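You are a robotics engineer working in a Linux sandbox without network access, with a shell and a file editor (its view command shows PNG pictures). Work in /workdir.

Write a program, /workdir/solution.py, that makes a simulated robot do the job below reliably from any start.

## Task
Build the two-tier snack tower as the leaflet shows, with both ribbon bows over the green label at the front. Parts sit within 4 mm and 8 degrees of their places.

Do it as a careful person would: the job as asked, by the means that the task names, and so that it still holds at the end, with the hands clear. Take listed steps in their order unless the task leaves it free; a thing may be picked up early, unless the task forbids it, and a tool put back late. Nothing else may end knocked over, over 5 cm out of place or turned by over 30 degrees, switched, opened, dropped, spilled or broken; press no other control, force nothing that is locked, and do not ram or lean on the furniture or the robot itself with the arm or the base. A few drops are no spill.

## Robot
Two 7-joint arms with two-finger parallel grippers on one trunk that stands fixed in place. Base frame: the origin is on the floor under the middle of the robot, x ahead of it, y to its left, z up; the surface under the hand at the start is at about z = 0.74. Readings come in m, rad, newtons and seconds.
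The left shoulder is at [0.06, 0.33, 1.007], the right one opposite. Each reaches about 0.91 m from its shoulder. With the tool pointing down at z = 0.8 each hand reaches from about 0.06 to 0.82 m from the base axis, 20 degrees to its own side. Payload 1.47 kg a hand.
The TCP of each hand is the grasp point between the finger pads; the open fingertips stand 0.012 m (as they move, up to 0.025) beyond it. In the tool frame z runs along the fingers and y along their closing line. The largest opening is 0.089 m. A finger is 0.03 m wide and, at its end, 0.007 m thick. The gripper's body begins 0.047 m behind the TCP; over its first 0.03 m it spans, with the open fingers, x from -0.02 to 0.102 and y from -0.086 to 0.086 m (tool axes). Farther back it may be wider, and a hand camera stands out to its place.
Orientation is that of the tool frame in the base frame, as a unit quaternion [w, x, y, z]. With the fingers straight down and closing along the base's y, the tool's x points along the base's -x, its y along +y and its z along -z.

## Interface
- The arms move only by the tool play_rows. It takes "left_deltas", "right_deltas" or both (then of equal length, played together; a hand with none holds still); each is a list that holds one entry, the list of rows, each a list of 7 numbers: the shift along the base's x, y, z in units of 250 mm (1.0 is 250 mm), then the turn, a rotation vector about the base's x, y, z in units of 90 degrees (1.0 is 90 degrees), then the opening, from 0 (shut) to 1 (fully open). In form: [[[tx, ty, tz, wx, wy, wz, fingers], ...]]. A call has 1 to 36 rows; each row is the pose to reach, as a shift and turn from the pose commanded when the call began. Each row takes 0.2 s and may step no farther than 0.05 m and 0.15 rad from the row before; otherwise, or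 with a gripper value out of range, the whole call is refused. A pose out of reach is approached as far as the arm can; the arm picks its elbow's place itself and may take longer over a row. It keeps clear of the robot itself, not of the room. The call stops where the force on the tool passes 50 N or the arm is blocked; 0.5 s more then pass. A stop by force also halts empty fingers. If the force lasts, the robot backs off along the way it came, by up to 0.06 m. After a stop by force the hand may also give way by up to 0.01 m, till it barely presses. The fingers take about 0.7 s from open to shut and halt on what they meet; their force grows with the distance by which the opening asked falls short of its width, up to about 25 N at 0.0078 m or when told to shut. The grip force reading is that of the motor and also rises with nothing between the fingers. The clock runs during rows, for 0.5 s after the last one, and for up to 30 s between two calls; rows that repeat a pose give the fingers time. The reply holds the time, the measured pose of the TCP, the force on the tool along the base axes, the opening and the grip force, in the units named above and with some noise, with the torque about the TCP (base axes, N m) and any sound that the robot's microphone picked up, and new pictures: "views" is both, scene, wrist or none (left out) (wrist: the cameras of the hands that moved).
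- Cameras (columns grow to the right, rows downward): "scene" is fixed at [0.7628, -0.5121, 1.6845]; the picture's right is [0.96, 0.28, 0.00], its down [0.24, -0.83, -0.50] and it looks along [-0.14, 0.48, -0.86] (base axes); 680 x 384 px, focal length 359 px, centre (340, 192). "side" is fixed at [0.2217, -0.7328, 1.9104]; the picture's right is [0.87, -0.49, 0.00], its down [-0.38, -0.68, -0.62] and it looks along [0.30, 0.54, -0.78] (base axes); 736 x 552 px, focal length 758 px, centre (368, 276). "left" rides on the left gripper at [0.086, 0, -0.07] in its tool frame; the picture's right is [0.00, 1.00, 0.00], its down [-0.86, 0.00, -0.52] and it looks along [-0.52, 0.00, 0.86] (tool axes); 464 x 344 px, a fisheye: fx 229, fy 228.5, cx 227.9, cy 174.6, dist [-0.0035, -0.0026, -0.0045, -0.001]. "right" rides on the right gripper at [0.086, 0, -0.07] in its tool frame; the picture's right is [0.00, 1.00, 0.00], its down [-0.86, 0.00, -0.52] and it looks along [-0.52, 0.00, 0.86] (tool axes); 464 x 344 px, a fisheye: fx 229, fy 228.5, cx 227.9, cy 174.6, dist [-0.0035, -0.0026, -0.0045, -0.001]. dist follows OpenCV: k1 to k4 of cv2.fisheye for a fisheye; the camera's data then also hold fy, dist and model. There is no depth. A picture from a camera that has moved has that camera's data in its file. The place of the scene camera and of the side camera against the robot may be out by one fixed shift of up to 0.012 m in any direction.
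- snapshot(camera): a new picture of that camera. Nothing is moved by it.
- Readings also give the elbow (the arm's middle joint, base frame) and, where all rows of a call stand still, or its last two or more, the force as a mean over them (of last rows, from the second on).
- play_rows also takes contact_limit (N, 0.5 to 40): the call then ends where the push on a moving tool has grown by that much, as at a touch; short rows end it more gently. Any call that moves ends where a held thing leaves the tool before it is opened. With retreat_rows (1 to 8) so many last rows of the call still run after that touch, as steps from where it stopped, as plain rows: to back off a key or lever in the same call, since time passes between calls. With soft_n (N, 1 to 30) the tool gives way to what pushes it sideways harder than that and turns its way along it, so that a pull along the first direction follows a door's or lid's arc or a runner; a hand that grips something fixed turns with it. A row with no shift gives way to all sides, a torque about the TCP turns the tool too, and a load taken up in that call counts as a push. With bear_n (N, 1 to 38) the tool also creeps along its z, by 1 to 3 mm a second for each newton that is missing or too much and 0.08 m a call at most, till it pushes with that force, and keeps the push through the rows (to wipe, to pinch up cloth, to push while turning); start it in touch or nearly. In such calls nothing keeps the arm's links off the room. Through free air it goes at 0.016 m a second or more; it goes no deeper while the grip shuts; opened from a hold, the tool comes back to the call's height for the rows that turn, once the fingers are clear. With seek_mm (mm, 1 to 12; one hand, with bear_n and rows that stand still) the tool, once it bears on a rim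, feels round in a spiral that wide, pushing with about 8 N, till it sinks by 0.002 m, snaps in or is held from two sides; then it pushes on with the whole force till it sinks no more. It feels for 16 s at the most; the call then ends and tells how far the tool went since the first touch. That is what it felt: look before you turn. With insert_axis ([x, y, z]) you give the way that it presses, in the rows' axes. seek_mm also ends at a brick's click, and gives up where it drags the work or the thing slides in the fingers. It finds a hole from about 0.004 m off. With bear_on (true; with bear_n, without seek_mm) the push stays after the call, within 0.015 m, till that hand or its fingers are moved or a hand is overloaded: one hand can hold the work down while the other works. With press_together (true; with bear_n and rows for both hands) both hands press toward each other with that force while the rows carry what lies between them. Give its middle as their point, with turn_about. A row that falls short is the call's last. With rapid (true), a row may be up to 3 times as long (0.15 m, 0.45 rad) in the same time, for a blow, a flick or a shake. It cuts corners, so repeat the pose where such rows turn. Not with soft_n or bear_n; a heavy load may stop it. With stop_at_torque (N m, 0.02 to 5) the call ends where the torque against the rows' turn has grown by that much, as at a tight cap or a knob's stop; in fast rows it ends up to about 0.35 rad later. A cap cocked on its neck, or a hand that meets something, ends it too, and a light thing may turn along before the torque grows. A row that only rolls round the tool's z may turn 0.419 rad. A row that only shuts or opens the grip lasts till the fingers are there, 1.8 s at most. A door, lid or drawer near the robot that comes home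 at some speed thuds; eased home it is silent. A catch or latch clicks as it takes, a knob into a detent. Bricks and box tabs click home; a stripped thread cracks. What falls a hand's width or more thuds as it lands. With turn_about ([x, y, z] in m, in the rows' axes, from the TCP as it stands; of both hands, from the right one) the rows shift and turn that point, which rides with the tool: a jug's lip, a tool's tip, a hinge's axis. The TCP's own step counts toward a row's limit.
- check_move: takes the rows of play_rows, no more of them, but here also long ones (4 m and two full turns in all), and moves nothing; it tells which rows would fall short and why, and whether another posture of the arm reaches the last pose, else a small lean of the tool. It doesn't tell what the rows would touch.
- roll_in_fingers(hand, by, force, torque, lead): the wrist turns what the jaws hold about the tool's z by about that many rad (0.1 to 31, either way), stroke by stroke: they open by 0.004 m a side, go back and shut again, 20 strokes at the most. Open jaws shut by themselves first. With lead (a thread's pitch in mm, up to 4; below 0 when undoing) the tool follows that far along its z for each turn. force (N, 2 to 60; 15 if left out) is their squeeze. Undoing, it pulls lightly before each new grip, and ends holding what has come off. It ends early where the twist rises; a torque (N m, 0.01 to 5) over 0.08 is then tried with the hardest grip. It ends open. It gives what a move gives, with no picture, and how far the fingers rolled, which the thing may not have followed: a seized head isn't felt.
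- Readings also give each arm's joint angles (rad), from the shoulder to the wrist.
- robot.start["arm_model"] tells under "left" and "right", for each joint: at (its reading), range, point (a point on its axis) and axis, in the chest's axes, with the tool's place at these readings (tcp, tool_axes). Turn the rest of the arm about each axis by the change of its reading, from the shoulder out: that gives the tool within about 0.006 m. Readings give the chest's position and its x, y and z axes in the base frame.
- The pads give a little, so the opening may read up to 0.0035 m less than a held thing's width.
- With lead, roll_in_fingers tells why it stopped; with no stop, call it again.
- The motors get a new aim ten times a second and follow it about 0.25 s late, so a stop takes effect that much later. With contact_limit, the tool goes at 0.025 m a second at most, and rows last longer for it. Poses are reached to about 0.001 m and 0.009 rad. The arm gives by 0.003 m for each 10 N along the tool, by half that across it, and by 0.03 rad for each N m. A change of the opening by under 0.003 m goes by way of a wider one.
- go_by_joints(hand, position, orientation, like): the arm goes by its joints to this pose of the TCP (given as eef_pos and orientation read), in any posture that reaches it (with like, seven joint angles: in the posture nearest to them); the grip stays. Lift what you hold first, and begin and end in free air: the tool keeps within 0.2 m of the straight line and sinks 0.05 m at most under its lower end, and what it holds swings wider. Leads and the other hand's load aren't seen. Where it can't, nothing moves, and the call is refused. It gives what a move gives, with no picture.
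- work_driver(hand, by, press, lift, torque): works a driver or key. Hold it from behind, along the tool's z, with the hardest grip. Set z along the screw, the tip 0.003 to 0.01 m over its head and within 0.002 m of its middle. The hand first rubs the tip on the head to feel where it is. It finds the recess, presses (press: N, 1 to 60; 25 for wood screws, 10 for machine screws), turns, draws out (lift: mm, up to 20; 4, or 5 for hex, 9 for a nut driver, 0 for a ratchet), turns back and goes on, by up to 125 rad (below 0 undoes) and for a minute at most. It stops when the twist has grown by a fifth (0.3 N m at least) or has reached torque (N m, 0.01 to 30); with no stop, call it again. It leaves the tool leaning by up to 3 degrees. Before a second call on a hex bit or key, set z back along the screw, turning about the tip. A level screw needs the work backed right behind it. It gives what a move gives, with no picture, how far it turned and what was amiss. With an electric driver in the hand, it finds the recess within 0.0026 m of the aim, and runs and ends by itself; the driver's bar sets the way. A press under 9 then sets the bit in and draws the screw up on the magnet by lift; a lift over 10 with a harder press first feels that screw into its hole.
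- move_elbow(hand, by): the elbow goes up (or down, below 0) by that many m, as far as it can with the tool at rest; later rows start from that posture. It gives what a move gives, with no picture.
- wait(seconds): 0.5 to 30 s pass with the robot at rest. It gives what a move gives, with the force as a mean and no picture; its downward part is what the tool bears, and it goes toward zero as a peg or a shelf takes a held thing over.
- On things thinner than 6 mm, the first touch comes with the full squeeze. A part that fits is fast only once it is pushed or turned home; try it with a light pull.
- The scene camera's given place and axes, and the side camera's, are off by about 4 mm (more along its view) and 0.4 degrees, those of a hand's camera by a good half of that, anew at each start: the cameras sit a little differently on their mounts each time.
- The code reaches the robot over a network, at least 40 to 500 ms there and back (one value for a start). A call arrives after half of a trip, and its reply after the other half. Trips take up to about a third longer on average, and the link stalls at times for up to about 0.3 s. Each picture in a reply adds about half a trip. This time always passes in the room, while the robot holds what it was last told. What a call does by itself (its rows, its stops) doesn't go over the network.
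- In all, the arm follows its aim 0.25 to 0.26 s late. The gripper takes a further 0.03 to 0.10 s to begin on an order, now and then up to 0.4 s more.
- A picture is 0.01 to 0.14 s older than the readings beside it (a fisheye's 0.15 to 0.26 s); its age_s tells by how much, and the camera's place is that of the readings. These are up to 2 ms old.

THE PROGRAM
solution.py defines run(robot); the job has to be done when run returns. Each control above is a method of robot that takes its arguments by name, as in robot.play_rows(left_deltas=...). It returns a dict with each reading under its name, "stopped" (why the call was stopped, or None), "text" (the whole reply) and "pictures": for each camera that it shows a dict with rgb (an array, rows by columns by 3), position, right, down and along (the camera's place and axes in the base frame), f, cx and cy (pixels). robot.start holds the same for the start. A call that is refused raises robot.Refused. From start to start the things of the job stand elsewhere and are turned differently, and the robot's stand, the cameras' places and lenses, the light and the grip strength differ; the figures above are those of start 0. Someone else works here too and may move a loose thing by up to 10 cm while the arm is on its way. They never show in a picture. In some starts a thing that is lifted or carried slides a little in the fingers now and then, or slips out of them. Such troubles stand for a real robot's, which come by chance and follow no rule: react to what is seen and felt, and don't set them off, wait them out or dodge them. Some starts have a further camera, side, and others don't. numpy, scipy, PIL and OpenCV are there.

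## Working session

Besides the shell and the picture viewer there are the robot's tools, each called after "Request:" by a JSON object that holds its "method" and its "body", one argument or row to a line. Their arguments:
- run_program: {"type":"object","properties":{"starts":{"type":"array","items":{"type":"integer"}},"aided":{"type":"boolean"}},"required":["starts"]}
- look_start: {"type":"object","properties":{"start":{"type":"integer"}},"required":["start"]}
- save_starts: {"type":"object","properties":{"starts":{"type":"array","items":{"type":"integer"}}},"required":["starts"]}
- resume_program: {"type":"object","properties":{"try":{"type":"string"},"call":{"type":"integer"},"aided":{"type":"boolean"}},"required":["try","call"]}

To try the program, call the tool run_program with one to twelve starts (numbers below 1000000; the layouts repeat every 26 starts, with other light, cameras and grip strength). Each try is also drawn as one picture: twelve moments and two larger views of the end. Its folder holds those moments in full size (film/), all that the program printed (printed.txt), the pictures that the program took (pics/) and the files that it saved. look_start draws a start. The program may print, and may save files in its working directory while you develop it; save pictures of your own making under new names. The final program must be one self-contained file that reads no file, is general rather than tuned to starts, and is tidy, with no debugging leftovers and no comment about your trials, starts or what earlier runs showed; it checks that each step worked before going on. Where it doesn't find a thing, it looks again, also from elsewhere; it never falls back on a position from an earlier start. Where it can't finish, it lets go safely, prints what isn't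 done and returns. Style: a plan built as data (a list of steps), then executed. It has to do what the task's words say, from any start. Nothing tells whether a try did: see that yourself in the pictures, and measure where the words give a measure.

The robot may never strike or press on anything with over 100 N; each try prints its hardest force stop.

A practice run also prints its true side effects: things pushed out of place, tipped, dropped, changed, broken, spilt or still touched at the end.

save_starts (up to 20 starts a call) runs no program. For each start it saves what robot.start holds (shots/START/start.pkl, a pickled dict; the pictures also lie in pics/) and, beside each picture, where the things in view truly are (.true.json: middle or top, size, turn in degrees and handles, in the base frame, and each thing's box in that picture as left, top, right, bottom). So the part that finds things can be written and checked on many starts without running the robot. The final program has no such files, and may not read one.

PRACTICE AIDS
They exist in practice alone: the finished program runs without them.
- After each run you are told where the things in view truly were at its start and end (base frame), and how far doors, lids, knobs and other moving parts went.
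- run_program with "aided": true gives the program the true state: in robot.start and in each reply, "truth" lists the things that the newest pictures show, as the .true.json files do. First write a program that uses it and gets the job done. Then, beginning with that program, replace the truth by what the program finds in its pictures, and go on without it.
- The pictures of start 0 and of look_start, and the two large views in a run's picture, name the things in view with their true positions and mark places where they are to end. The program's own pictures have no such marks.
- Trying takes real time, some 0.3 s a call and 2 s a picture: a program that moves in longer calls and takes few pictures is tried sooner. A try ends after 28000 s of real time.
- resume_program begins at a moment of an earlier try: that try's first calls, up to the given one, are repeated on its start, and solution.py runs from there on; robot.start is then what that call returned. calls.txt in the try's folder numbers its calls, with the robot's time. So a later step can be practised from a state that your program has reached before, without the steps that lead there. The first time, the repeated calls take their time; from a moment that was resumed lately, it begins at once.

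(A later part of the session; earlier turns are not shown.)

View /tmp/v/a.png

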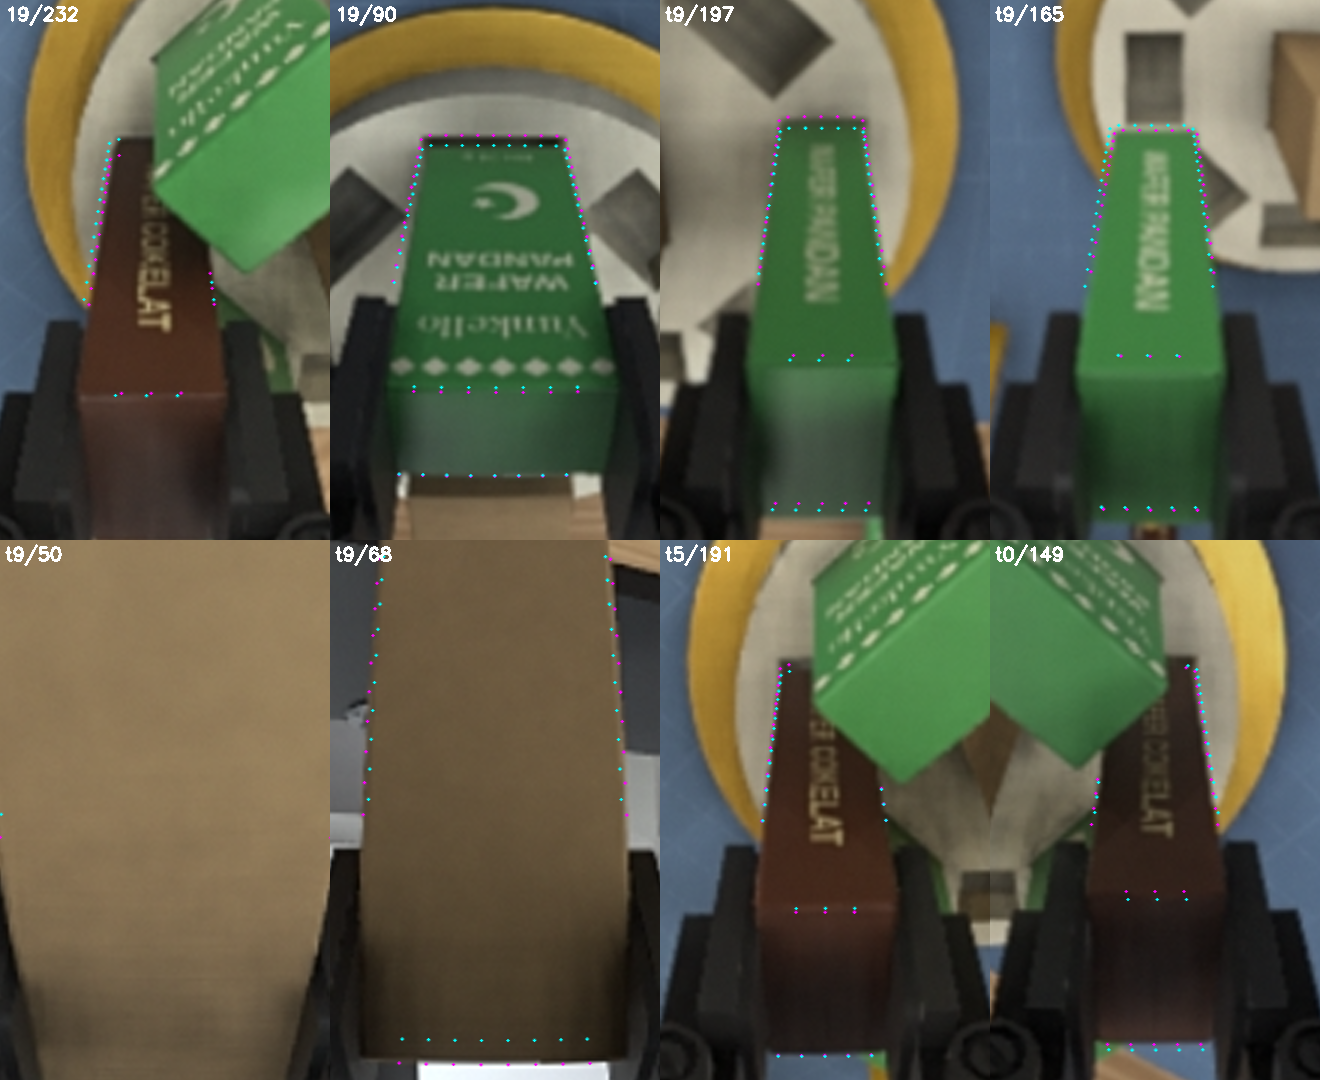

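```bash
cd /workdir/dev; wc -l p*.py; cat p9_builder.py
```

```text
    32 p0_debug.py
   129 p1_geometry.py
   126 p2_robot.py
   144 p3_view.py
   196 p4_shapes.py
   230 p5_fit.py
   260 p6_scene.py
   172 p7_hand.py
   313 p8_planner.py
   478 p9_builder.py
  2080 total
# ---------------------------------------------------------------- the plan

@dataclass(eq=False)
class Step:
    """What to do, and the Builder's method for it.

    A step that installs a part names its shape, what bears it, its place in that thing's
    frame, and how deep it slides in on its way there.
    """
    words: str
    action: str
    shape: Shape = None
    host: Shape = None
    offset: np.ndarray = None
    depth: float = 0.0


def ring_of(shape, host, radius, top, depth, sides):
    return [Step(f"put a {shape.name} at the {side} of the {host.name}", "advance", shape, host,
                 pocket(radius, angle, top - depth), depth) for side, angle in sides.items()]


SIDES = {"back": 180, "right": 90, "left": 270, "front": 0}
CORNERS = {"back right": 135, "back left": 225, "front right": 45, "front left": 315}
PLAN = [
    Step("find the parts", "survey"),
    Step("turn the base's label to the front", "turn_base"),
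    Step("stand the column in the base's middle", "advance", COLUMN, BASE,
         shift(z=BASE_TOP - BASE_POCKET_DEPTH), BASE_POCKET_DEPTH),
    *ring_of(GREEN_PACK, BASE, BASE_POCKET_RING, BASE_TOP, BASE_POCKET_DEPTH, SIDES),
    *ring_of(BROWN_PACK, BASE, BASE_POCKET_RING, BASE_TOP, BASE_POCKET_DEPTH, CORNERS),
    Step("lower the large hoop round the packs", "advance", LARGE_HOOP, BASE,
         shift(z=BASE_TOP), GREEN_PACK.size[2] - BASE_POCKET_DEPTH),
    Step("set the upper tier on the column", "advance", TIER, COLUMN,
         shift(z=COLUMN.size[2] - TIER_SOCKET_DEPTH), TIER_SOCKET_DEPTH),
    *ring_of(TOFFEE, TIER, TIER_POCKET_RING, TIER_TOP, TIER_POCKET_DEPTH, SIDES),
    Step("lower the small hoop round the bars", "advance", SMALL_HOOP, TIER,
         shift(z=TIER_TOP), TOFFEE.size[2] - TIER_POCKET_DEPTH),
    Step("put the crescent in the post", "advance", TOPPER, TIER,
         shift(z=POST_TOP + PIN_PROUD), PIN_LENGTH - PIN_PROUD),
    Step("check the whole tower", "check_tower"),
]
MOST_TRIES = 9

# The hands' cameras survey the table from these places, counted from the mat's middle: x, y, heading, tilt.
SURVEY = {
    "right": [(-0.17, -0.12, 0, 35), (-0.13, -0.36, 20, 35), (0.10, -0.34, 0, 35), (0.06, -0.14, 30, 30)],
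    "left": [(-0.17, 0.16, 0, 35), (-0.12, 0.44, 0, 35), (-0.02, 0.27, 0, 25), (0.09, 0.47, 0, 30),
             (0.14, 0.27, 0, 35), (0.08, 0.06, -30, 30)],
}
SURVEY_HEIGHT = 1.06


# ---------------------------------------------------------------- looking about

class Lookout:
    """Moves the hands through free air and keeps the scene up to date."""

    def __init__(self, robot):
        self.link = Link(robot)
        self.hands = [Hand(self.link, side) for side in ("right", "left")]
        self.scene = Scene(PLAN)
        self.planner = Planner(self.scene, self.hands)

    def other(self, hand):
        return next(other for other in self.hands if other is not hand)

    def airspace(self, hand):
        """What a travelling hand keeps off: all that is known, and the height that any loose thing can have."""
        (near, far), sides = TABLE_SPAN
        unknown = [block((near, far), sides, (0, 0.114))]
        if not self.scene.all(LEAFLET):
            unknown.append(block((0.25, far), (-0.29, 0.29), (0, 0.28)))
        return np.vstack([self.scene.room(), POLE, placed(self.scene.mat, unknown), self.scene.solids(), self.other(hand).solids()[0]])

    def park(self, hand):
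        if apart(hand.aim, hand.home)[0] > 0.01:
            hand.travel(hand.home, hand.arm.solve(hand.home)[0][0], self.airspace(hand))

    def go(self, hand, target, joints):
        self.park(self.other(hand))
        hand.travel(target, joints, self.airspace(hand))

    def look(self, hand):
        return hand.look(*self.other(hand).solids()[0])

    def stand_at(self, hand, place, yaw, tilt):
        """Take a hand's camera to about this place; tell whether there was a way."""
        inward = unit((hand.arm.shoulder - place) * [1, 1, 0])
        changes = list(itertools.product((0, 0.03, 0.06, 0.1, 0.15), (0, 0.05), (0, 20, -20), (0, 10, -10, 20)))
        tools = np.array([pose(place + pull * inward + rise * Z) @ turn(Z, yaw + spin) @ turn(Y, -tilt - lean)
                          @ POINTING_DOWN @ pose(-LENS[:3, 3]) for pull, rise, spin, lean in changes])
        self.park(self.other(hand))
        joints, costs = self.planner.rate(hand, tools, [*fingers(hand.width), *hand.load], self.airspace(hand))
        costs = 0.3 * costs + np.abs(changes) @ [20, 10, 0.03, 0.04]
        for index in np.argsort(costs)[:min(3, np.isfinite(costs).sum())]:
            with contextlib.suppress(Blocked):
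                self.go(hand, tools[index], joints[index])
                return True
        return False

    def look_from(self, hand, place, yaw, tilt):
        """A picture from about this place of the camera, in a list that is empty if there is no way there."""
        if not self.stand_at(hand, place, yaw, tilt):
            return []
        if not hand.held and hand.opening < FULL_OPENING:
            hand.glide(opening=FULL_OPENING)
        return [self.look(hand)]

    def sweep(self, offset=(0, 0), spin=0):
        """Pictures of the whole table."""
        return [view for hand in self.hands for x, y, yaw, tilt in SURVEY[hand.side]
                for view in self.look_from(hand, np.r_[self.scene.mat[:2, 3] + (x, y) + offset, SURVEY_HEIGHT], yaw + spin, tilt)]

    def circle(self, point, distance=0.13):
        """Pictures of a point from three sides."""
        hand = min(self.hands, key=lambda hand: np.linalg.norm(hand.arm.shoulder - point) + bool(hand.held))
        bearing = hand.bearing(point)
        height, views = max(SURVEY_HEIGHT, self.planner.headroom(point) + 0.17), []
        for back, aside, spin in ((0.2, 1, -20), (1, 0, 0), (0.2, -1, 20)):
            place = np.r_[point[:2], height] + turn(Z, bearing)[:3, :3] @ (-back * distance, aside * distance, 0)
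            views += self.look_from(hand, place, bearing + spin, 30 + 15 * back)
        return views

    def calibrate(self, views):
        """Learn from the base, seen from three sides, how each camera sits on its hand; tell whether that worked."""
        base = self.scene.search(BASE, views)
        if base is None:
            return False
        for hand in self.hands[::-1]:
            bearing = hand.bearing(base[:3, 3])
            for spin, ahead, tilt in ((-100, 0.05, 10), (0, 0.02, 25), (100, 0.05, 10)):
                place = apply(pose(base[:3, 3] * [1, 1, 0]) @ turn(Z, bearing + spin), (ahead, 0, 1.0))
                views += self.look_from(hand, place, bearing + spin, tilt)
            own, frame = [view for view in views if view.camera is hand.camera], base
            hand.camera.mount = pose()
            for reach in (8, 3):
                result = fit(BASE, frame, own, reach=reach, mount_spread=(0.003, 0.003, 0.005, 0.005, 0.005, 0.005))
                frame = result.frame
            note("calibrated", hand.side, len(own), frame[:3, 3], heading(frame), result.support, hand.camera.mount[:3, 3])  #dbg
            if result.support < 0.75:
                return False
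        return True

    def find_label(self):
        """Look at the base's sides, the likeliest first, until one shows the label."""
        base = self.scene.one(BASE)
        for frame in spun(base.frame, (0, 90, 270, 180)):
            place = apply(frame, (-0.24, 0, 0.27))
            hand = min(self.hands, key=lambda hand: np.linalg.norm(hand.arm.shoulder - place))
            views = self.look_from(hand, place, 0, 30 + 15 * frame[0, 0])
            right, wrong = presence(LABEL, frame, views, self.scene.solids(base))
            note("label", heading(frame), right, wrong)  #dbg
            if right > max(12, 0.5 * wrong):
                base.frame = frame
                return
        self.scene.things.remove(base)
        raise Trouble("the base's label is not in sight")

    def survey(self, step):
        """Find the mat, set the cameras right and find all the parts."""
        pictures = self.link.robot.start["pictures"]
        if "scene" not in pictures: pictures = self.link.robot.snapshot(camera="scene")["pictures"]  #dbg
        arms = [row for hand in self.hands for row in hand.solids()[0]]
        self.scene.find_mat([View(picture, Camera(), arms) for picture in pictures.values()])
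        note("mat", self.scene.mat[:3, 3])  #dbg
        for offset, spin in (((0, 0), 0), ((-0.04, 0.05), -15), ((-0.03, -0.06), 15)):
            views = self.sweep(offset, spin)
            if self.calibrate(views):
                break
        self.scene.find_mat(views)
        self.scene.find_leaflet(views)
        self.scene.complete(views)
        self.refresh()

    def update(self, views):
        self.scene.carried = [hand.held.shape for hand in self.hands if hand.held]
        self.scene.update(views, np.zeros((0, 17)))

    def refresh(self, *points):
        """Look closely at these points, and then all over the table for whatever is still missing."""
        for point in points:
            self.update(self.circle(point))
        for offset, spin in (((0, 0), 0), ((-0.04, 0.06), -20)):
            if self.scene.missing():
                note("missing", [shape.name for shape in self.scene.missing()])  #dbg
                self.update(self.sweep(offset, spin))


# ---------------------------------------------------------------- building

class Builder(Lookout):
    """Carries out the plan."""

    def __init__(self, robot):
        super().__init__(robot)
        self.suspects, self.doubted = [], []

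    def inspect(self, hand):
        """A picture, after making sure that it shows the things where they are thought to be.

        A thing that a closer look has already borne out is not doubted again.
        """
        view = self.look(hand)
        gone = [thing for thing in self.scene.review([view], placed(hand.tool, hand.load)) if thing not in self.doubted]
        if gone:
            thing = next((thing for thing in gone if thing.shape is BASE), gone[0])
            self.suspects = [thing.middle]
            self.doubted += gone
            raise Trouble(f"the {thing.shape.name} is not where it was")
        return view

    def track(self, thing, view, hand, spread):
        """Fit a thing anew; tell whether the picture bears it out or shows too little of it to say."""
        result = fit(thing.shape, thing.frame, [view], spread, np.vstack([self.scene.solids(thing), placed(hand.tool, hand.load)]))
        note("track", thing.shape.name, (result.frame - thing.frame)[:3, 3] * 1e3, apart(result.frame, thing.frame)[1], result.support, result.count)  #dbg
        if result.support > 0.45 and result.count > 12:
            self.scene.move(thing, result.frame)
        return result.support > 0.45 or result.count <= 12

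    def measure(self, hand, view):
        """Find how the held part sits in the fingers; tell how far that is from what was thought."""
        shape, tool = hand.held.shape, hand.tool
        pads, expected, others = tool @ shift(z=0.012), tool @ hand.held.frame, self.scene.solids()
        maps = self.scene.maps(shape, [view])
        spread = np.array(HELD_SPREAD) * ((1, 1, 1, 1, 1, 1) if shape in BOXES else (1, 1, 1, 2, 1, 4))
        best = fit(shape, expected, [view], spread, others, pivot=pads)
        slid = [pads @ shift(z=along) @ turn(Y, angle) @ inv(pads) @ expected for along in (0, 0.005, 0.011) for angle in (-7, 0, 7)]
        slid.append(climb(shape, expected, [view], maps, (0.008, 0, 0.006, 0, 0.15, 0), self.scene.rng, 9, tool[:3, :3])[0])
        rival = max((fit(shape, start, [view], 2 * spread, others, pivot=pads) for start in slid), key=lambda result: result.support)
        note("measure", shape.name, best.support, best.count, rival.support, (inv(tool) @ best.frame - hand.held.frame)[:3, 3] * 1e3, apart(best.frame, expected)[1], (inv(tool) @ rival.frame - hand.held.frame)[:3, 3] * 1e3, apart(rival.frame, expected)[1])  #dbg
        if rival.support > best.support + 0.1:
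            best = rival
        if best.support > 0.35:
            hand.held.frame = inv(tool) @ best.frame
        distance, angle = apart(tool @ hand.held.frame, expected)
        return distance + 0.001 * angle

    def fetch(self, pick):
        """Grip a thing after a close look at it, and lift it."""
        hand, thing, grip = pick.route.hand, pick.thing, pick.grip
        self.suspects = [thing.middle]
        note("fetch", hand.side, thing.shape.name, thing.middle, "slant", slant(thing.frame @ grip.frame), grip.width, grip.gap, pick.route.cost)  #dbg
        self.go(hand, pick.route.stops[0], pick.route.joints)
        hand.glide(opening=grip.opening)
        view = self.inspect(hand)
        level = self.scene.at_rest(thing.shape, thing.frame) is not None and thing.shape is not TOPPER
        if not self.track(thing, view, hand, np.array(LEVEL_SPREAD if level else SEATED_SPREAD) * 0.7):
            self.scene.things.remove(thing)
            raise Trouble(f"the {thing.shape.name} looks different from close by")
        pick = self.planner.pick(hand, thing, grip)
        if not pick:
            raise Trouble(f"the {thing.shape.name} cannot be gripped as planned")
        hand.glide(*pick.route.stops[:2], step=0.02, rest=1)
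        if not hand.glide(pick.route.stops[2], step=0.005, contact_limit=3.5):
            hand.glide(pick.route.stops[1])
            raise Trouble(f"the fingers met something at the {thing.shape.name}")
        hand.glide(opening=0)
        note("gripped", hand.width - grip.width, (hand.tool - hand.aim)[:3, 3] * 1e3, apart(hand.tool, hand.aim)[1], hand.read("force"))  #dbg
        if not -0.006 < hand.width - grip.width < (2 * grip.gap - 0.004 if grip.skew else 0.004):
            self.let_go(hand, grip.opening)
            raise Trouble(f"the fingers missed the {thing.shape.name}")
        self.scene.things.remove(thing)
        hand.held = Thing(thing.shape, pose((inv(hand.tool) @ hand.aim)[:3, 3] * [1, 0, 1]) @ inv(grip.frame))
        hand.glide(*pick.lift.stops[1:2], step=0.008)
        if pick.lift.stops[2:]:
            hand.glide(*pick.lift.stops[2:], step=0.02)

    def let_go(self, hand, opening):
        """Open the fingers and draw them back; a held thing stays where it is. Returns that thing."""
        thing = hand.held and Thing(hand.held.shape, hand.tool @ hand.held.frame)
        hand.held = None
        hand.glide(opening=opening)
        hand.glide(hand.aim @ shift(z=-0.035), step=0.012)
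        if thing:
            self.scene.things.append(thing)
        self.rise(hand)
        return thing

    def rise(self, hand):
        """Go up until the gripper and its load are above the things round them."""
        solids, height = [*fingers(hand.width), *hand.load], self.planner.headroom(hand.aim[:3, 3])
        if lowest(placed(hand.aim, solids + HOUSING)) < height - 0.003:
            tops = self.planner.raised(hand, hand.aim, solids, height)
            hand.glide(tops[int(np.isfinite(hand.arm.solve(tops, hand.joints)[1]).argmax())], step=0.02)

    def steer(self, hand, goal, **options):
        """Move the held part to a pose, allowing for the lasting half of how far the tool stands off its aim."""
        (offset,) = between(pose(), inv(hand.tool) @ hand.aim, [0.5])
        return hand.glide(goal @ inv(hand.held.frame) @ offset, **options)

    def set_down(self, hand, step):
        """Stand or lay the held thing on a free spot."""
        for _ in range(3):
            route = self.planner.setting_down(hand, hand.held.shape, hand.held.frame, hand.width, step)
            if not route:
                raise Trouble(f"there is no place to put the {hand.held.shape.name} down")
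            goal = route.stops[-1] @ hand.held.frame
            self.suspects = [(goal[:3, 3] + hand.tool[:3, 3]) / 2]
            note("set down", goal[:3, 3], goal[:3, 2], slant(route.stops[-1]))  #dbg
            self.go(hand, route.stops[0], route.joints)
            self.suspects = [goal[:3, 3]]
            if self.measure(hand, self.inspect(hand)) < 0.008:
                break
        self.steer(hand, shift(z=0.012) @ goal, step=0.02, rest=1)
        self.steer(hand, shift(z=-0.008) @ goal, step=0.002, contact_limit=2)
        note("down at", (hand.tool @ hand.held.frame - goal)[:3, 3] * 1e3)  #dbg
        hand.held.frame = inv(hand.tool) @ goal
        thing = self.let_go(hand, hand.width + 2 * RELEASE_GAP + 0.002)
        if self.track(thing, view := self.inspect(hand), hand, LEVEL_SPREAD) and thing.shape in BOXES:
            self.scene.orient(thing, [view])

    def sight(self, hand, step):
        """Take a picture and fit both the held part and what is to bear it; tell how far the part has slid."""
        view = self.inspect(hand)
        base, host = self.scene.one(BASE), self.scene.one(step.host)
        if not self.track(base, view, hand, np.array(LEVEL_SPREAD) * 0.5) and base not in self.doubted:
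            self.doubted.append(base)
            raise Trouble("the base has moved")
        if host is not base:
            self.track(host, view, hand, np.array(SEATED_SPREAD) * 0.5)
        return self.measure(hand, view)

    def align(self, hand, step):
        """Bring the held part above its place; tell whether its hold allows that."""
        if step.shape is TIER:
            point = self.scene.place(step)[:3, 3]
            self.suspects = [point]
            if self.stand_at(hand, point + 0.22 * Z, hand.bearing(point), 0):
                self.sight(hand, step)
        for _ in range(4):
            way = self.planner.installing(hand, hand.held.frame, hand.width, step)
            if not way:
                return False
            route, hand.held.frame = way[0], hand.held.frame @ way[1]
            self.suspects = [(route.stops[0][:3, 3] + hand.tool[:3, 3]) / 2]
            self.go(hand, route.stops[0], route.joints)
            self.suspects = [self.scene.place(step)[:3, 3]]
            if self.sight(hand, step) < 0.006:
                return True
        return False

    def insert(self, hand, step):
        """Lower the held part into its place, feeling for the way in at the rim; tell whether it went in."""
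        def gap():
            return (hand.tool @ hand.held.frame - self.scene.place(step))[2, 3]

        self.steer(hand, shift(z=step.depth + 0.005) @ self.scene.place(step), step=0.015, rest=1)
        for _ in range(4):
            self.sight(hand, step)
            goal = self.scene.place(step)
            self.steer(hand, shift(z=min(gap(), step.depth + 0.004)) @ goal, rest=1)
            for force in (3, 5):
                self.steer(hand, shift(z=-0.003) @ goal, step=0.0025, contact_limit=force)
                note("INSERT", step.words, (hand.tool @ hand.held.frame - goal)[:3, 3] * 1e3, apart(hand.tool @ hand.held.frame, goal)[1], hand.read("force"))  #dbg
                if gap() > step.depth - 0.005 and step.shape not in HOOPS:
                    hand.seek()
                    note("SOUGHT", (hand.tool @ hand.held.frame - goal)[:3, 3] * 1e3, apart(hand.tool @ hand.held.frame, goal)[1], hand.read("force"))  #dbg
                if gap() < 0.003:
                    return True
                if gap() > step.depth - 0.005:
                    break
            hand.glide(shift(z=0.004) @ hand.aim)
        self.rise(hand)
        return False

    def install(self, hand, step):
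        """Put the held part in its place and check it there; tell whether it left the hand."""
        if not (self.align(hand, step) and self.insert(hand, step)):
            return False
        hand.held.frame = inv(hand.tool) @ self.scene.place(step)
        thing = self.let_go(hand, hand.width + 2 * RELEASE_GAP)
        self.scene.recognise()
        view = self.inspect(hand)
        self.track(self.scene.one(BASE), view, hand, np.array(LEVEL_SPREAD) * 0.5)
        seen = self.track(thing, view, hand, SEATED_SPREAD)
        thing.step = None
        self.scene.recognise()
        if not seen or thing.step is not step:
            self.scene.things.remove(thing)
            raise Trouble(f"the {step.shape.name} does not sit right")
        return True

    def turn_base(self, step):
        """Turn the base's label to the front, and draw the base a little into reach where that helps."""
        self.find_label()
        goal = self.planner.base_goal()
        for strokes in range(5):
            distance, angle = apart(self.scene.one(BASE).frame, goal)
            if distance < 0.012 and angle < 5:
                return strokes and self.find_label()
            pick, stops = self.planner.base_move(goal)
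            hand = pick.route.hand
            self.fetch(pick)
            hand.glide(*stops[1:], step=0.01, rest=1)
            hand.glide(shift(z=-0.016) @ hand.aim, step=0.003, contact_limit=6)
            frame = hand.tool @ hand.held.frame
            hand.held.frame = inv(hand.tool) @ shift(*frame[:2, 3], MAT_TOP) @ turn(Z, heading(frame))
            base = self.let_go(hand, pick.grip.opening)
            self.suspects = [base.middle]
            self.track(base, self.inspect(hand), hand, LEVEL_SPREAD)
        raise Trouble("the base did not get to its place")

    def advance(self, step):
        """One pick and one placing on the way to a step's end."""
        if self.scene.place(step) is None:
            raise Trouble(f"the {step.host.name} is not in its place")
        if not any(hand.held for hand in self.hands):
            self.fetch(self.planner.next_pick(step))
        hand = next(hand for hand in self.hands if hand.held)
        if hand.held.shape is not step.shape or not self.install(hand, step):
            self.set_down(hand, step)

    def check_tower(self, step):
        """Look at the tower from three sides and measure every part against its place."""
        views = self.circle(self.scene.one(TIER).middle, 0.16)
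        self.update(views)
        for thing in [self.scene.one(BASE), *self.scene.riders(self.scene.one(BASE))]:
            result = fit(thing.shape, thing.frame, views, SEATED_SPREAD, self.scene.solids(thing))
            if result.support > 0.6 and result.count > 20:
                thing.frame = result.frame
            if thing.step: note("final", thing.shape.name, (thing.frame - self.scene.place(thing.step))[:3, 3] * 1e3, apart(thing.frame, self.scene.place(thing.step))[1], result.support, result.count)  #dbg
        for thing in self.scene.riders(self.scene.one(BASE))[::-1]:
            if not fits(thing.shape, thing.frame, self.scene.place(thing.step)):
                thing.step = None
        if self.scene.open_steps():
            raise Trouble("a part is out of its place")

    def attempt(self, action, step):
        """Try something; after trouble, get the hands up and see how things stand. Tell whether it went well."""
        try:
            action(step)
            self.doubted = []
            return True
        except Trouble as trouble:
            print(f"Trouble, {step.words}: {trouble}.")
        with contextlib.suppress(Trouble):
            for hand in self.hands:
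                self.rise(hand)
            points, self.suspects = self.suspects, []
            self.refresh(*points)
        return False

    def build(self):
        """Work through the plan, always at its first open step; tell which steps are left."""
        finished, tries = set(), collections.Counter()
        while steps := [step for step in PLAN if (step in self.scene.open_steps() if step.host else step not in finished)]:
            step = steps[0]
            tries[step] += 1
            if tries[step] > MOST_TRIES:
                break
            note("STEP", step.words, self.link.state["clock"])  #dbg
            if self.attempt(getattr(self, step.action), step):
                finished.add(step)
        return steps

    def withdraw(self):
        """Put down what is still held and take the hands away."""
        for hand in self.hands:
            for _ in range(4):
                if hand.held:
                    self.attempt(functools.partial(self.set_down, hand), Step("put the held part down", "set_down"))
            with contextlib.suppress(Trouble):
                self.rise(hand)
                self.park(hand)


def run(robot):
    robot = Recorder(robot)  #dbg
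    builder = Builder(robot)
    Recorder.builder = builder  #dbg
    left = builder.build()
    builder.withdraw()
    for step in left:
        print(f"Not done: {step.words}.")
    if not left:
        print("The tower is built.")
    audit(builder)  #dbg
```

```bash
cd /workdir/dev; cat p6_scene.py
```

```text
# ---------------------------------------------------------------- what stands where

STOCK = {BASE: 1, TIER: 1, LARGE_HOOP: 1, SMALL_HOOP: 1, GREEN_PACK: 4, BROWN_PACK: 4, TOFFEE: 4, TOPPER: 1, COLUMN: 1}
TABLE_SPAN = np.array([(-0.41, 0.365), (-0.76, 0.67)])


class Trouble(Exception):
    """A step went wrong in a way that a fresh look may put right."""


class Blocked(Trouble):
    """An arm did not get to where it was sent."""


@dataclass(eq=False)
class Thing:
    """A thing on the table. Once it is in its place, `step` is the step that put it there."""
    shape: Shape
    frame: np.ndarray
    step: object = None

    @property
    def solids(self):
        return placed(self.frame, self.shape.solids)

    @property
    def middle(self):
        return apply(self.frame, self.shape.middle)


def spun(frame, angles):
    return np.array([frame @ turn(Z, angle) for angle in angles])


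def fits(shape, frame, place):
    """Whether a part sits in its place as closely as the task asks, with a little to spare."""
    distance, angle = apart(frame @ pose(shape.middle), place @ pose(shape.middle))
    return distance < 0.0037 and angle < 7


def lettering(shape, frame, views):
    """Above zero where the lettered half of a pack's faces is the upper one in its frame."""
    thick, wide, tall = shape.size
    across, along = np.meshgrid(np.array([-0.36, -0.3, -0.24, 0.24, 0.3, 0.36]) * wide, np.linspace(0.04, 0.96, 46) * tall)
    vote = 0.0
    for view in views:
        sight = apply(inv(frame), view.eye[:3, 3]) - shape.middle
        face = np.dstack([np.full(across.shape, np.sign(sight[0]) * thick / 2), across, along])
        columns, rows = np.moveaxis(view.project(apply(frame, face)), -1, 0)
        shown = np.isin(sample(view.labels, columns, rows, UNSEEN, cv2.INTER_NEAREST), shape.colours)
        if shown.mean() > 0.9 and abs(unit(sight)[0]) > 0.3:
            red = np.log(sample(view.image, columns, rows)[..., 0] + 10.0).mean(1)
            ink = np.abs(red - ndimage.gaussian_filter1d(red, 3, mode="nearest"))
            vote += (ink[25:-2].sum() - ink[2:-25].sum()) * abs(sight[0]) / np.linalg.norm(sight) ** 3
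    return vote


class Scene:
    """The mat and the things on the table, as the pictures have shown them."""

    def __init__(self, plan):
        self.plan, self.mat = plan, None
        self.things, self.carried = [], []
        self.rng = np.random.default_rng(0)

    def all(self, *shapes):
        return [thing for thing in self.things if thing.shape in shapes]

    def one(self, shape):
        if not self.all(shape):
            raise Trouble(f"the {shape.name} is not in sight")
        return self.all(shape)[0]

    def loose(self, *shapes):
        return [thing for thing in self.all(*shapes) if thing.step is None]

    def missing(self):
        return [shape for shape, count in STOCK.items() if len(self.all(shape)) + self.carried.count(shape) < count]

    def solids(self, *but):
        return np.vstack([np.zeros((0, 17))] + [thing.solids for thing in self.things if thing not in but])

    def room(self):
        """Table, mat and the two walls."""
        (near, far), (right, left) = TABLE_SPAN
        return placed(self.mat, [block((near, far), (right, left), (-0.1, 0)),
                                 block(*np.outer(MAT_SIZE / 2, (-1, 1)), (-0.05, MAT_TOP - TABLE)),
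                                 block((far, far + 0.2), (-1, 1), (0, 1.5)), block((-1, 1), (left, left + 0.2), (0, 1.5))])

    def inside_mat(self, points):
        """How far points lie inside the mat's edge."""
        return (MAT_SIZE / 2 - np.abs(apply(inv(self.mat), points)[..., :2])).min(-1)

    def ground(self, points):
        return np.where(self.inside_mat(points) > 0, MAT_TOP, TABLE)

    def on_table(self, points):
        local = apply(inv(self.mat), points)[..., :2]
        return ((local > TABLE_SPAN[:, 0]) & (local < TABLE_SPAN[:, 1])).all(-1)

    def riders(self, thing):
        """The seated things that this one bears, directly or not."""
        if thing.step is None and thing.shape is not BASE:
            return []
        direct = [other for other in self.things if other.step and other.step.host is thing.shape]
        return direct + [rider for other in direct for rider in self.riders(other)]

    def move(self, thing, frame):
        change = frame @ inv(thing.frame)
        for part in [thing] + self.riders(thing):
            part.frame = change @ part.frame

    def open_steps(self):
        return [step for step in self.plan if step.host and not any(thing.step is step for thing in self.things)]

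    def place(self, step):
        """The pose that a step's part is to have; None while what bears it is not in its own place."""
        hosts = [thing for thing in self.all(step.host) if thing.step or thing.shape is BASE]
        return hosts[0].frame @ step.offset if hosts else None

    def recognise(self):
        """Mark the loose things that sit in a step's place."""
        for step in self.plan:
            if step in self.open_steps() and (place := self.place(step)) is not None:
                for thing, symmetry in itertools.product(self.loose(step.shape), step.shape.symmetries):
                    if fits(step.shape, thing.frame @ symmetry, place):
                        thing.frame, thing.step = thing.frame @ symmetry, step
                        break

    def find_mat(self, views):
        maps = [evidence(view.labels, MAT.colours) for view in views]
        frames = np.array([shift(x, y, TABLE) for x in np.arange(0.35, 0.9, 0.02) for y in np.arange(-0.4, 0.4, 0.02)])
        frame = frames[coverage(MAT.patches, frames, views, maps)[0].argmax()]
        self.mat = climb(MAT, frame, views, maps, (0.02, 0.02, 0, 0, 0, 0), self.rng)[0]

    def find_leaflet(self, views):
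        starts = [self.mat @ shift(x, y) for x in (0.18, 0.21) for y in np.arange(-0.12, 0.13, 0.03)]
        best = max((fit(LEAFLET, start, views, (0.01, 0.01, 0, 0, 0, 0.03), reach=12) for start in starts),
                   key=lambda result: result.support)
        note("leaflet", (inv(self.mat) @ best.frame)[:3, 3], heading(best.frame), best.support)  #dbg
        self.things = [Thing(LEAFLET, best.frame)] + [thing for thing in self.things if thing.shape is not LEAFLET]

    def maps(self, shape, views, but=()):
        """The evidence for a shape in each view, without that which other things account for."""
        rivals = self.solids(*but, *[thing for thing in self.things if not set(thing.shape.colours) & set(shape.colours)])
        out = [evidence(view.labels, shape.colours) for view in views]
        return [np.where(view.outline(rivals, 2), np.minimum(weights, 0) * 0.3, weights) for view, weights in zip(views, out)]

    def at_rest(self, shape, frame):
        """The level pose on the table that the frame is close to, if there is one."""
        middle = apply(frame, shape.middle)
        for rest in shape.rests:
            up = rest[2, :3] * (np.sign(frame[2, :3] @ rest[2, :3]) if shape in BOXES else 1)
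            slant = np.cross(frame[:3, :3] @ up, Z)
            height = self.ground(middle) + apply(rest, shape.middle)[2]
            if frame[2, :3] @ up > math.cos(math.radians(9)) and abs(middle[2] - height) < 0.0065:
                spin = unit(slant) * math.asin(np.linalg.norm(slant))
                return nudged(frame, shape.middle, np.r_[0, 0, height - middle[2], spin])[0]
        return None

    def refine(self, shape, frame, views, others):
        """Fit the edges: level on the table where that suits them, else freely."""
        free = fit(shape, frame, views, FREE_SPREAD, others)
        rest = self.at_rest(shape, frame)
        rest = self.at_rest(shape, free.frame) if rest is None else rest
        if rest is None or shape is TOPPER:
            return free
        rested = fit(shape, rest, views, LEVEL_SPREAD, others)
        return rested if rested.support > 0.75 * free.support - 0.05 else free

    def starts(self, shape, views, maps):
        """Rough poses at which the shape covers pixels of its colour, on the table or on the tower."""
        found, others = [], np.vstack([self.solids(*self.all(STAND)), self.room()[2:]])
        towers = [thing for thing in self.all(BASE) if self.riders(thing)]
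        for rest, height in itertools.product(shape.rests, (0, BASE_TOP, 0.106) if towers else (0,)):
            frames = guesses(shape, shift(z=height) @ rest, views, maps, self.ground, 4000, self.rng)
            middles = frames[:, :3, :3] @ shape.middle + frames[:, :3, 3]
            frames = frames[np.linalg.norm((middles - towers[0].middle)[:, :2], axis=1) < 0.12 if height else self.on_table(middles)]
            frames = frames[np.argsort(-coverage(shape.patches, frames, views, maps)[0])[:60]]
            frames = frames[clearance(placed(frames, shape.solids), others) > -0.014]
            for _ in range(2):
                if len(frames):
                    found.append(climb(shape, frames[0], views, maps, (0.008, 0.008, 0, 0, 0, 0.5), self.rng))
                    frames = frames[np.abs(frames - frames[0]).max((1, 2)) > 0.3]
        found.sort(key=lambda pair: -pair[1])
        frames = [frame for frame, score in found if score > max(0.3 * found[0][1], 30)][:4]
        if not frames:
            return []
        if shape in HOOPS:
            frames = spun(frames[0], range(0, 360, 3))
            return [frames[coverage(shape.patches, frames, views, maps)[0].argmax()]]
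        if shape in (BASE, TIER):
            results = [fit(shape, frame, views, 2 * np.array(LEVEL_SPREAD), others, 10) for frame in spun(frames[0], range(0, 90, 15))]
            return [max(results, key=lambda result: result.support).frame]
        tilted = frames[:2] + [frames[0] @ turn(Z, 180)] * (shape is TOPPER)
        spread = (0.006, 0.006, 0.008, 0.25, 0.25, 0.2)
        return frames + [climb(shape, frame, views, maps, spread, self.rng, 10)[0] for frame in tilted]

    def search(self, shape, views):
        """The pose of the surest further thing of this shape, or None."""
        maps, best, merit = self.maps(shape, views), None, 0
        places = [self.place(step) for step in self.open_steps() if step.shape is shape]
        results = [fit(shape, place, views, SEATED_SPREAD, self.solids()) for place in places if place is not None]
        for result in results + [self.refine(shape, start, views, self.solids()) for start in self.starts(shape, views, maps)]:
            (score,), (area,) = coverage(shape.patches, result.frame, views, maps)
            if score > max(150, 0.45 * area) and result.support > 0.3:
                worth = score / area + result.support + 0.15 * math.log(score)
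                if worth > merit:
                    best, merit = result.frame, worth
                    info = round(score), round(score / area, 2), round(result.support, 2)  #dbg
        if best is not None: note("search", shape.name, apply(best, shape.middle), *info)  #dbg
        return best

    def complete(self, views):
        """Add the missing things that the views show."""
        for shape in self.missing():
            while shape in self.missing() and (frame := self.search(shape, views)) is not None:
                self.things.append(Thing(shape, frame))
                self.orient(self.things[-1], views)
                self.recognise()

    def orient(self, thing, views):
        """Settle a new thing's front or top, and the stand that an upright topper must be in."""
        if thing.shape is BASE:
            sides = spun(thing.frame, range(0, 360, 90))
            maps = [(view.labels == GREEN) - 1.0 * np.isin(view.labels, (PAPER, WHITE)) for view in views]
            thing.frame = sides[coverage(LABEL.patches, sides, views, maps)[0].argmax()]
        elif thing.shape is TOPPER and thing.frame[2, 2] > 0.9 and thing.frame[2, 3] < MAT_TOP + 0.05:
            foot = pose(np.r_[thing.frame[:2, 3], self.ground(thing.frame[:3, 3])]) @ turn(Z, heading(thing.frame))
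            self.things = [other for other in self.things if other.shape is not STAND] + [Thing(STAND, foot)]
        elif thing.shape in BOXES[1:] and lettering(thing.shape, thing.frame, views) < (-1.5 if thing.frame[2, 2] > 0.9 else 0):
            note("flip", thing.shape.name, thing.middle, lettering(thing.shape, thing.frame, views))  #dbg
            thing.frame = thing.frame @ shift(z=thing.shape.size[2]) @ turn(X, 180)

    def review(self, views, others):
        """The things of which the views show neither the colour nor the edges where they were."""
        gone = []
        for thing in self.all(*STOCK):
            hiding = np.vstack([self.solids(thing), others])
            right, wrong = presence(thing.shape, thing.frame, views, hiding)
            if wrong > max(120, 0.4 * right):
                result = fit(thing.shape, thing.frame, views, SEATED_SPREAD, hiding)
                if result.support < 0.52 and (result.count > 12 or not thing.step):
                    note("gone", thing.shape.name, thing.middle, round(right), round(wrong), result.support, result.count)  #dbg
                    gone.append(thing)
        return gone

    def update(self, views, others):
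        """Forget what has left its place and look for all that is missing. A moved base takes its load along."""
        gone = self.review(views, others)
        for base in [thing for thing in gone if thing.shape is BASE and self.riders(thing)]:
            things, self.things = self.things, [thing for thing in self.things if thing is not base and not thing.step]
            frame, self.things = self.search(BASE, views), things
            if frame is not None:
                self.move(base, min(spun(frame, range(0, 360, 90)), key=lambda turned: apart(turned, base.frame)[1]))
                gone = self.review(views, others)
        self.things = [thing for thing in self.things if thing not in gone]
        self.complete(views)
```

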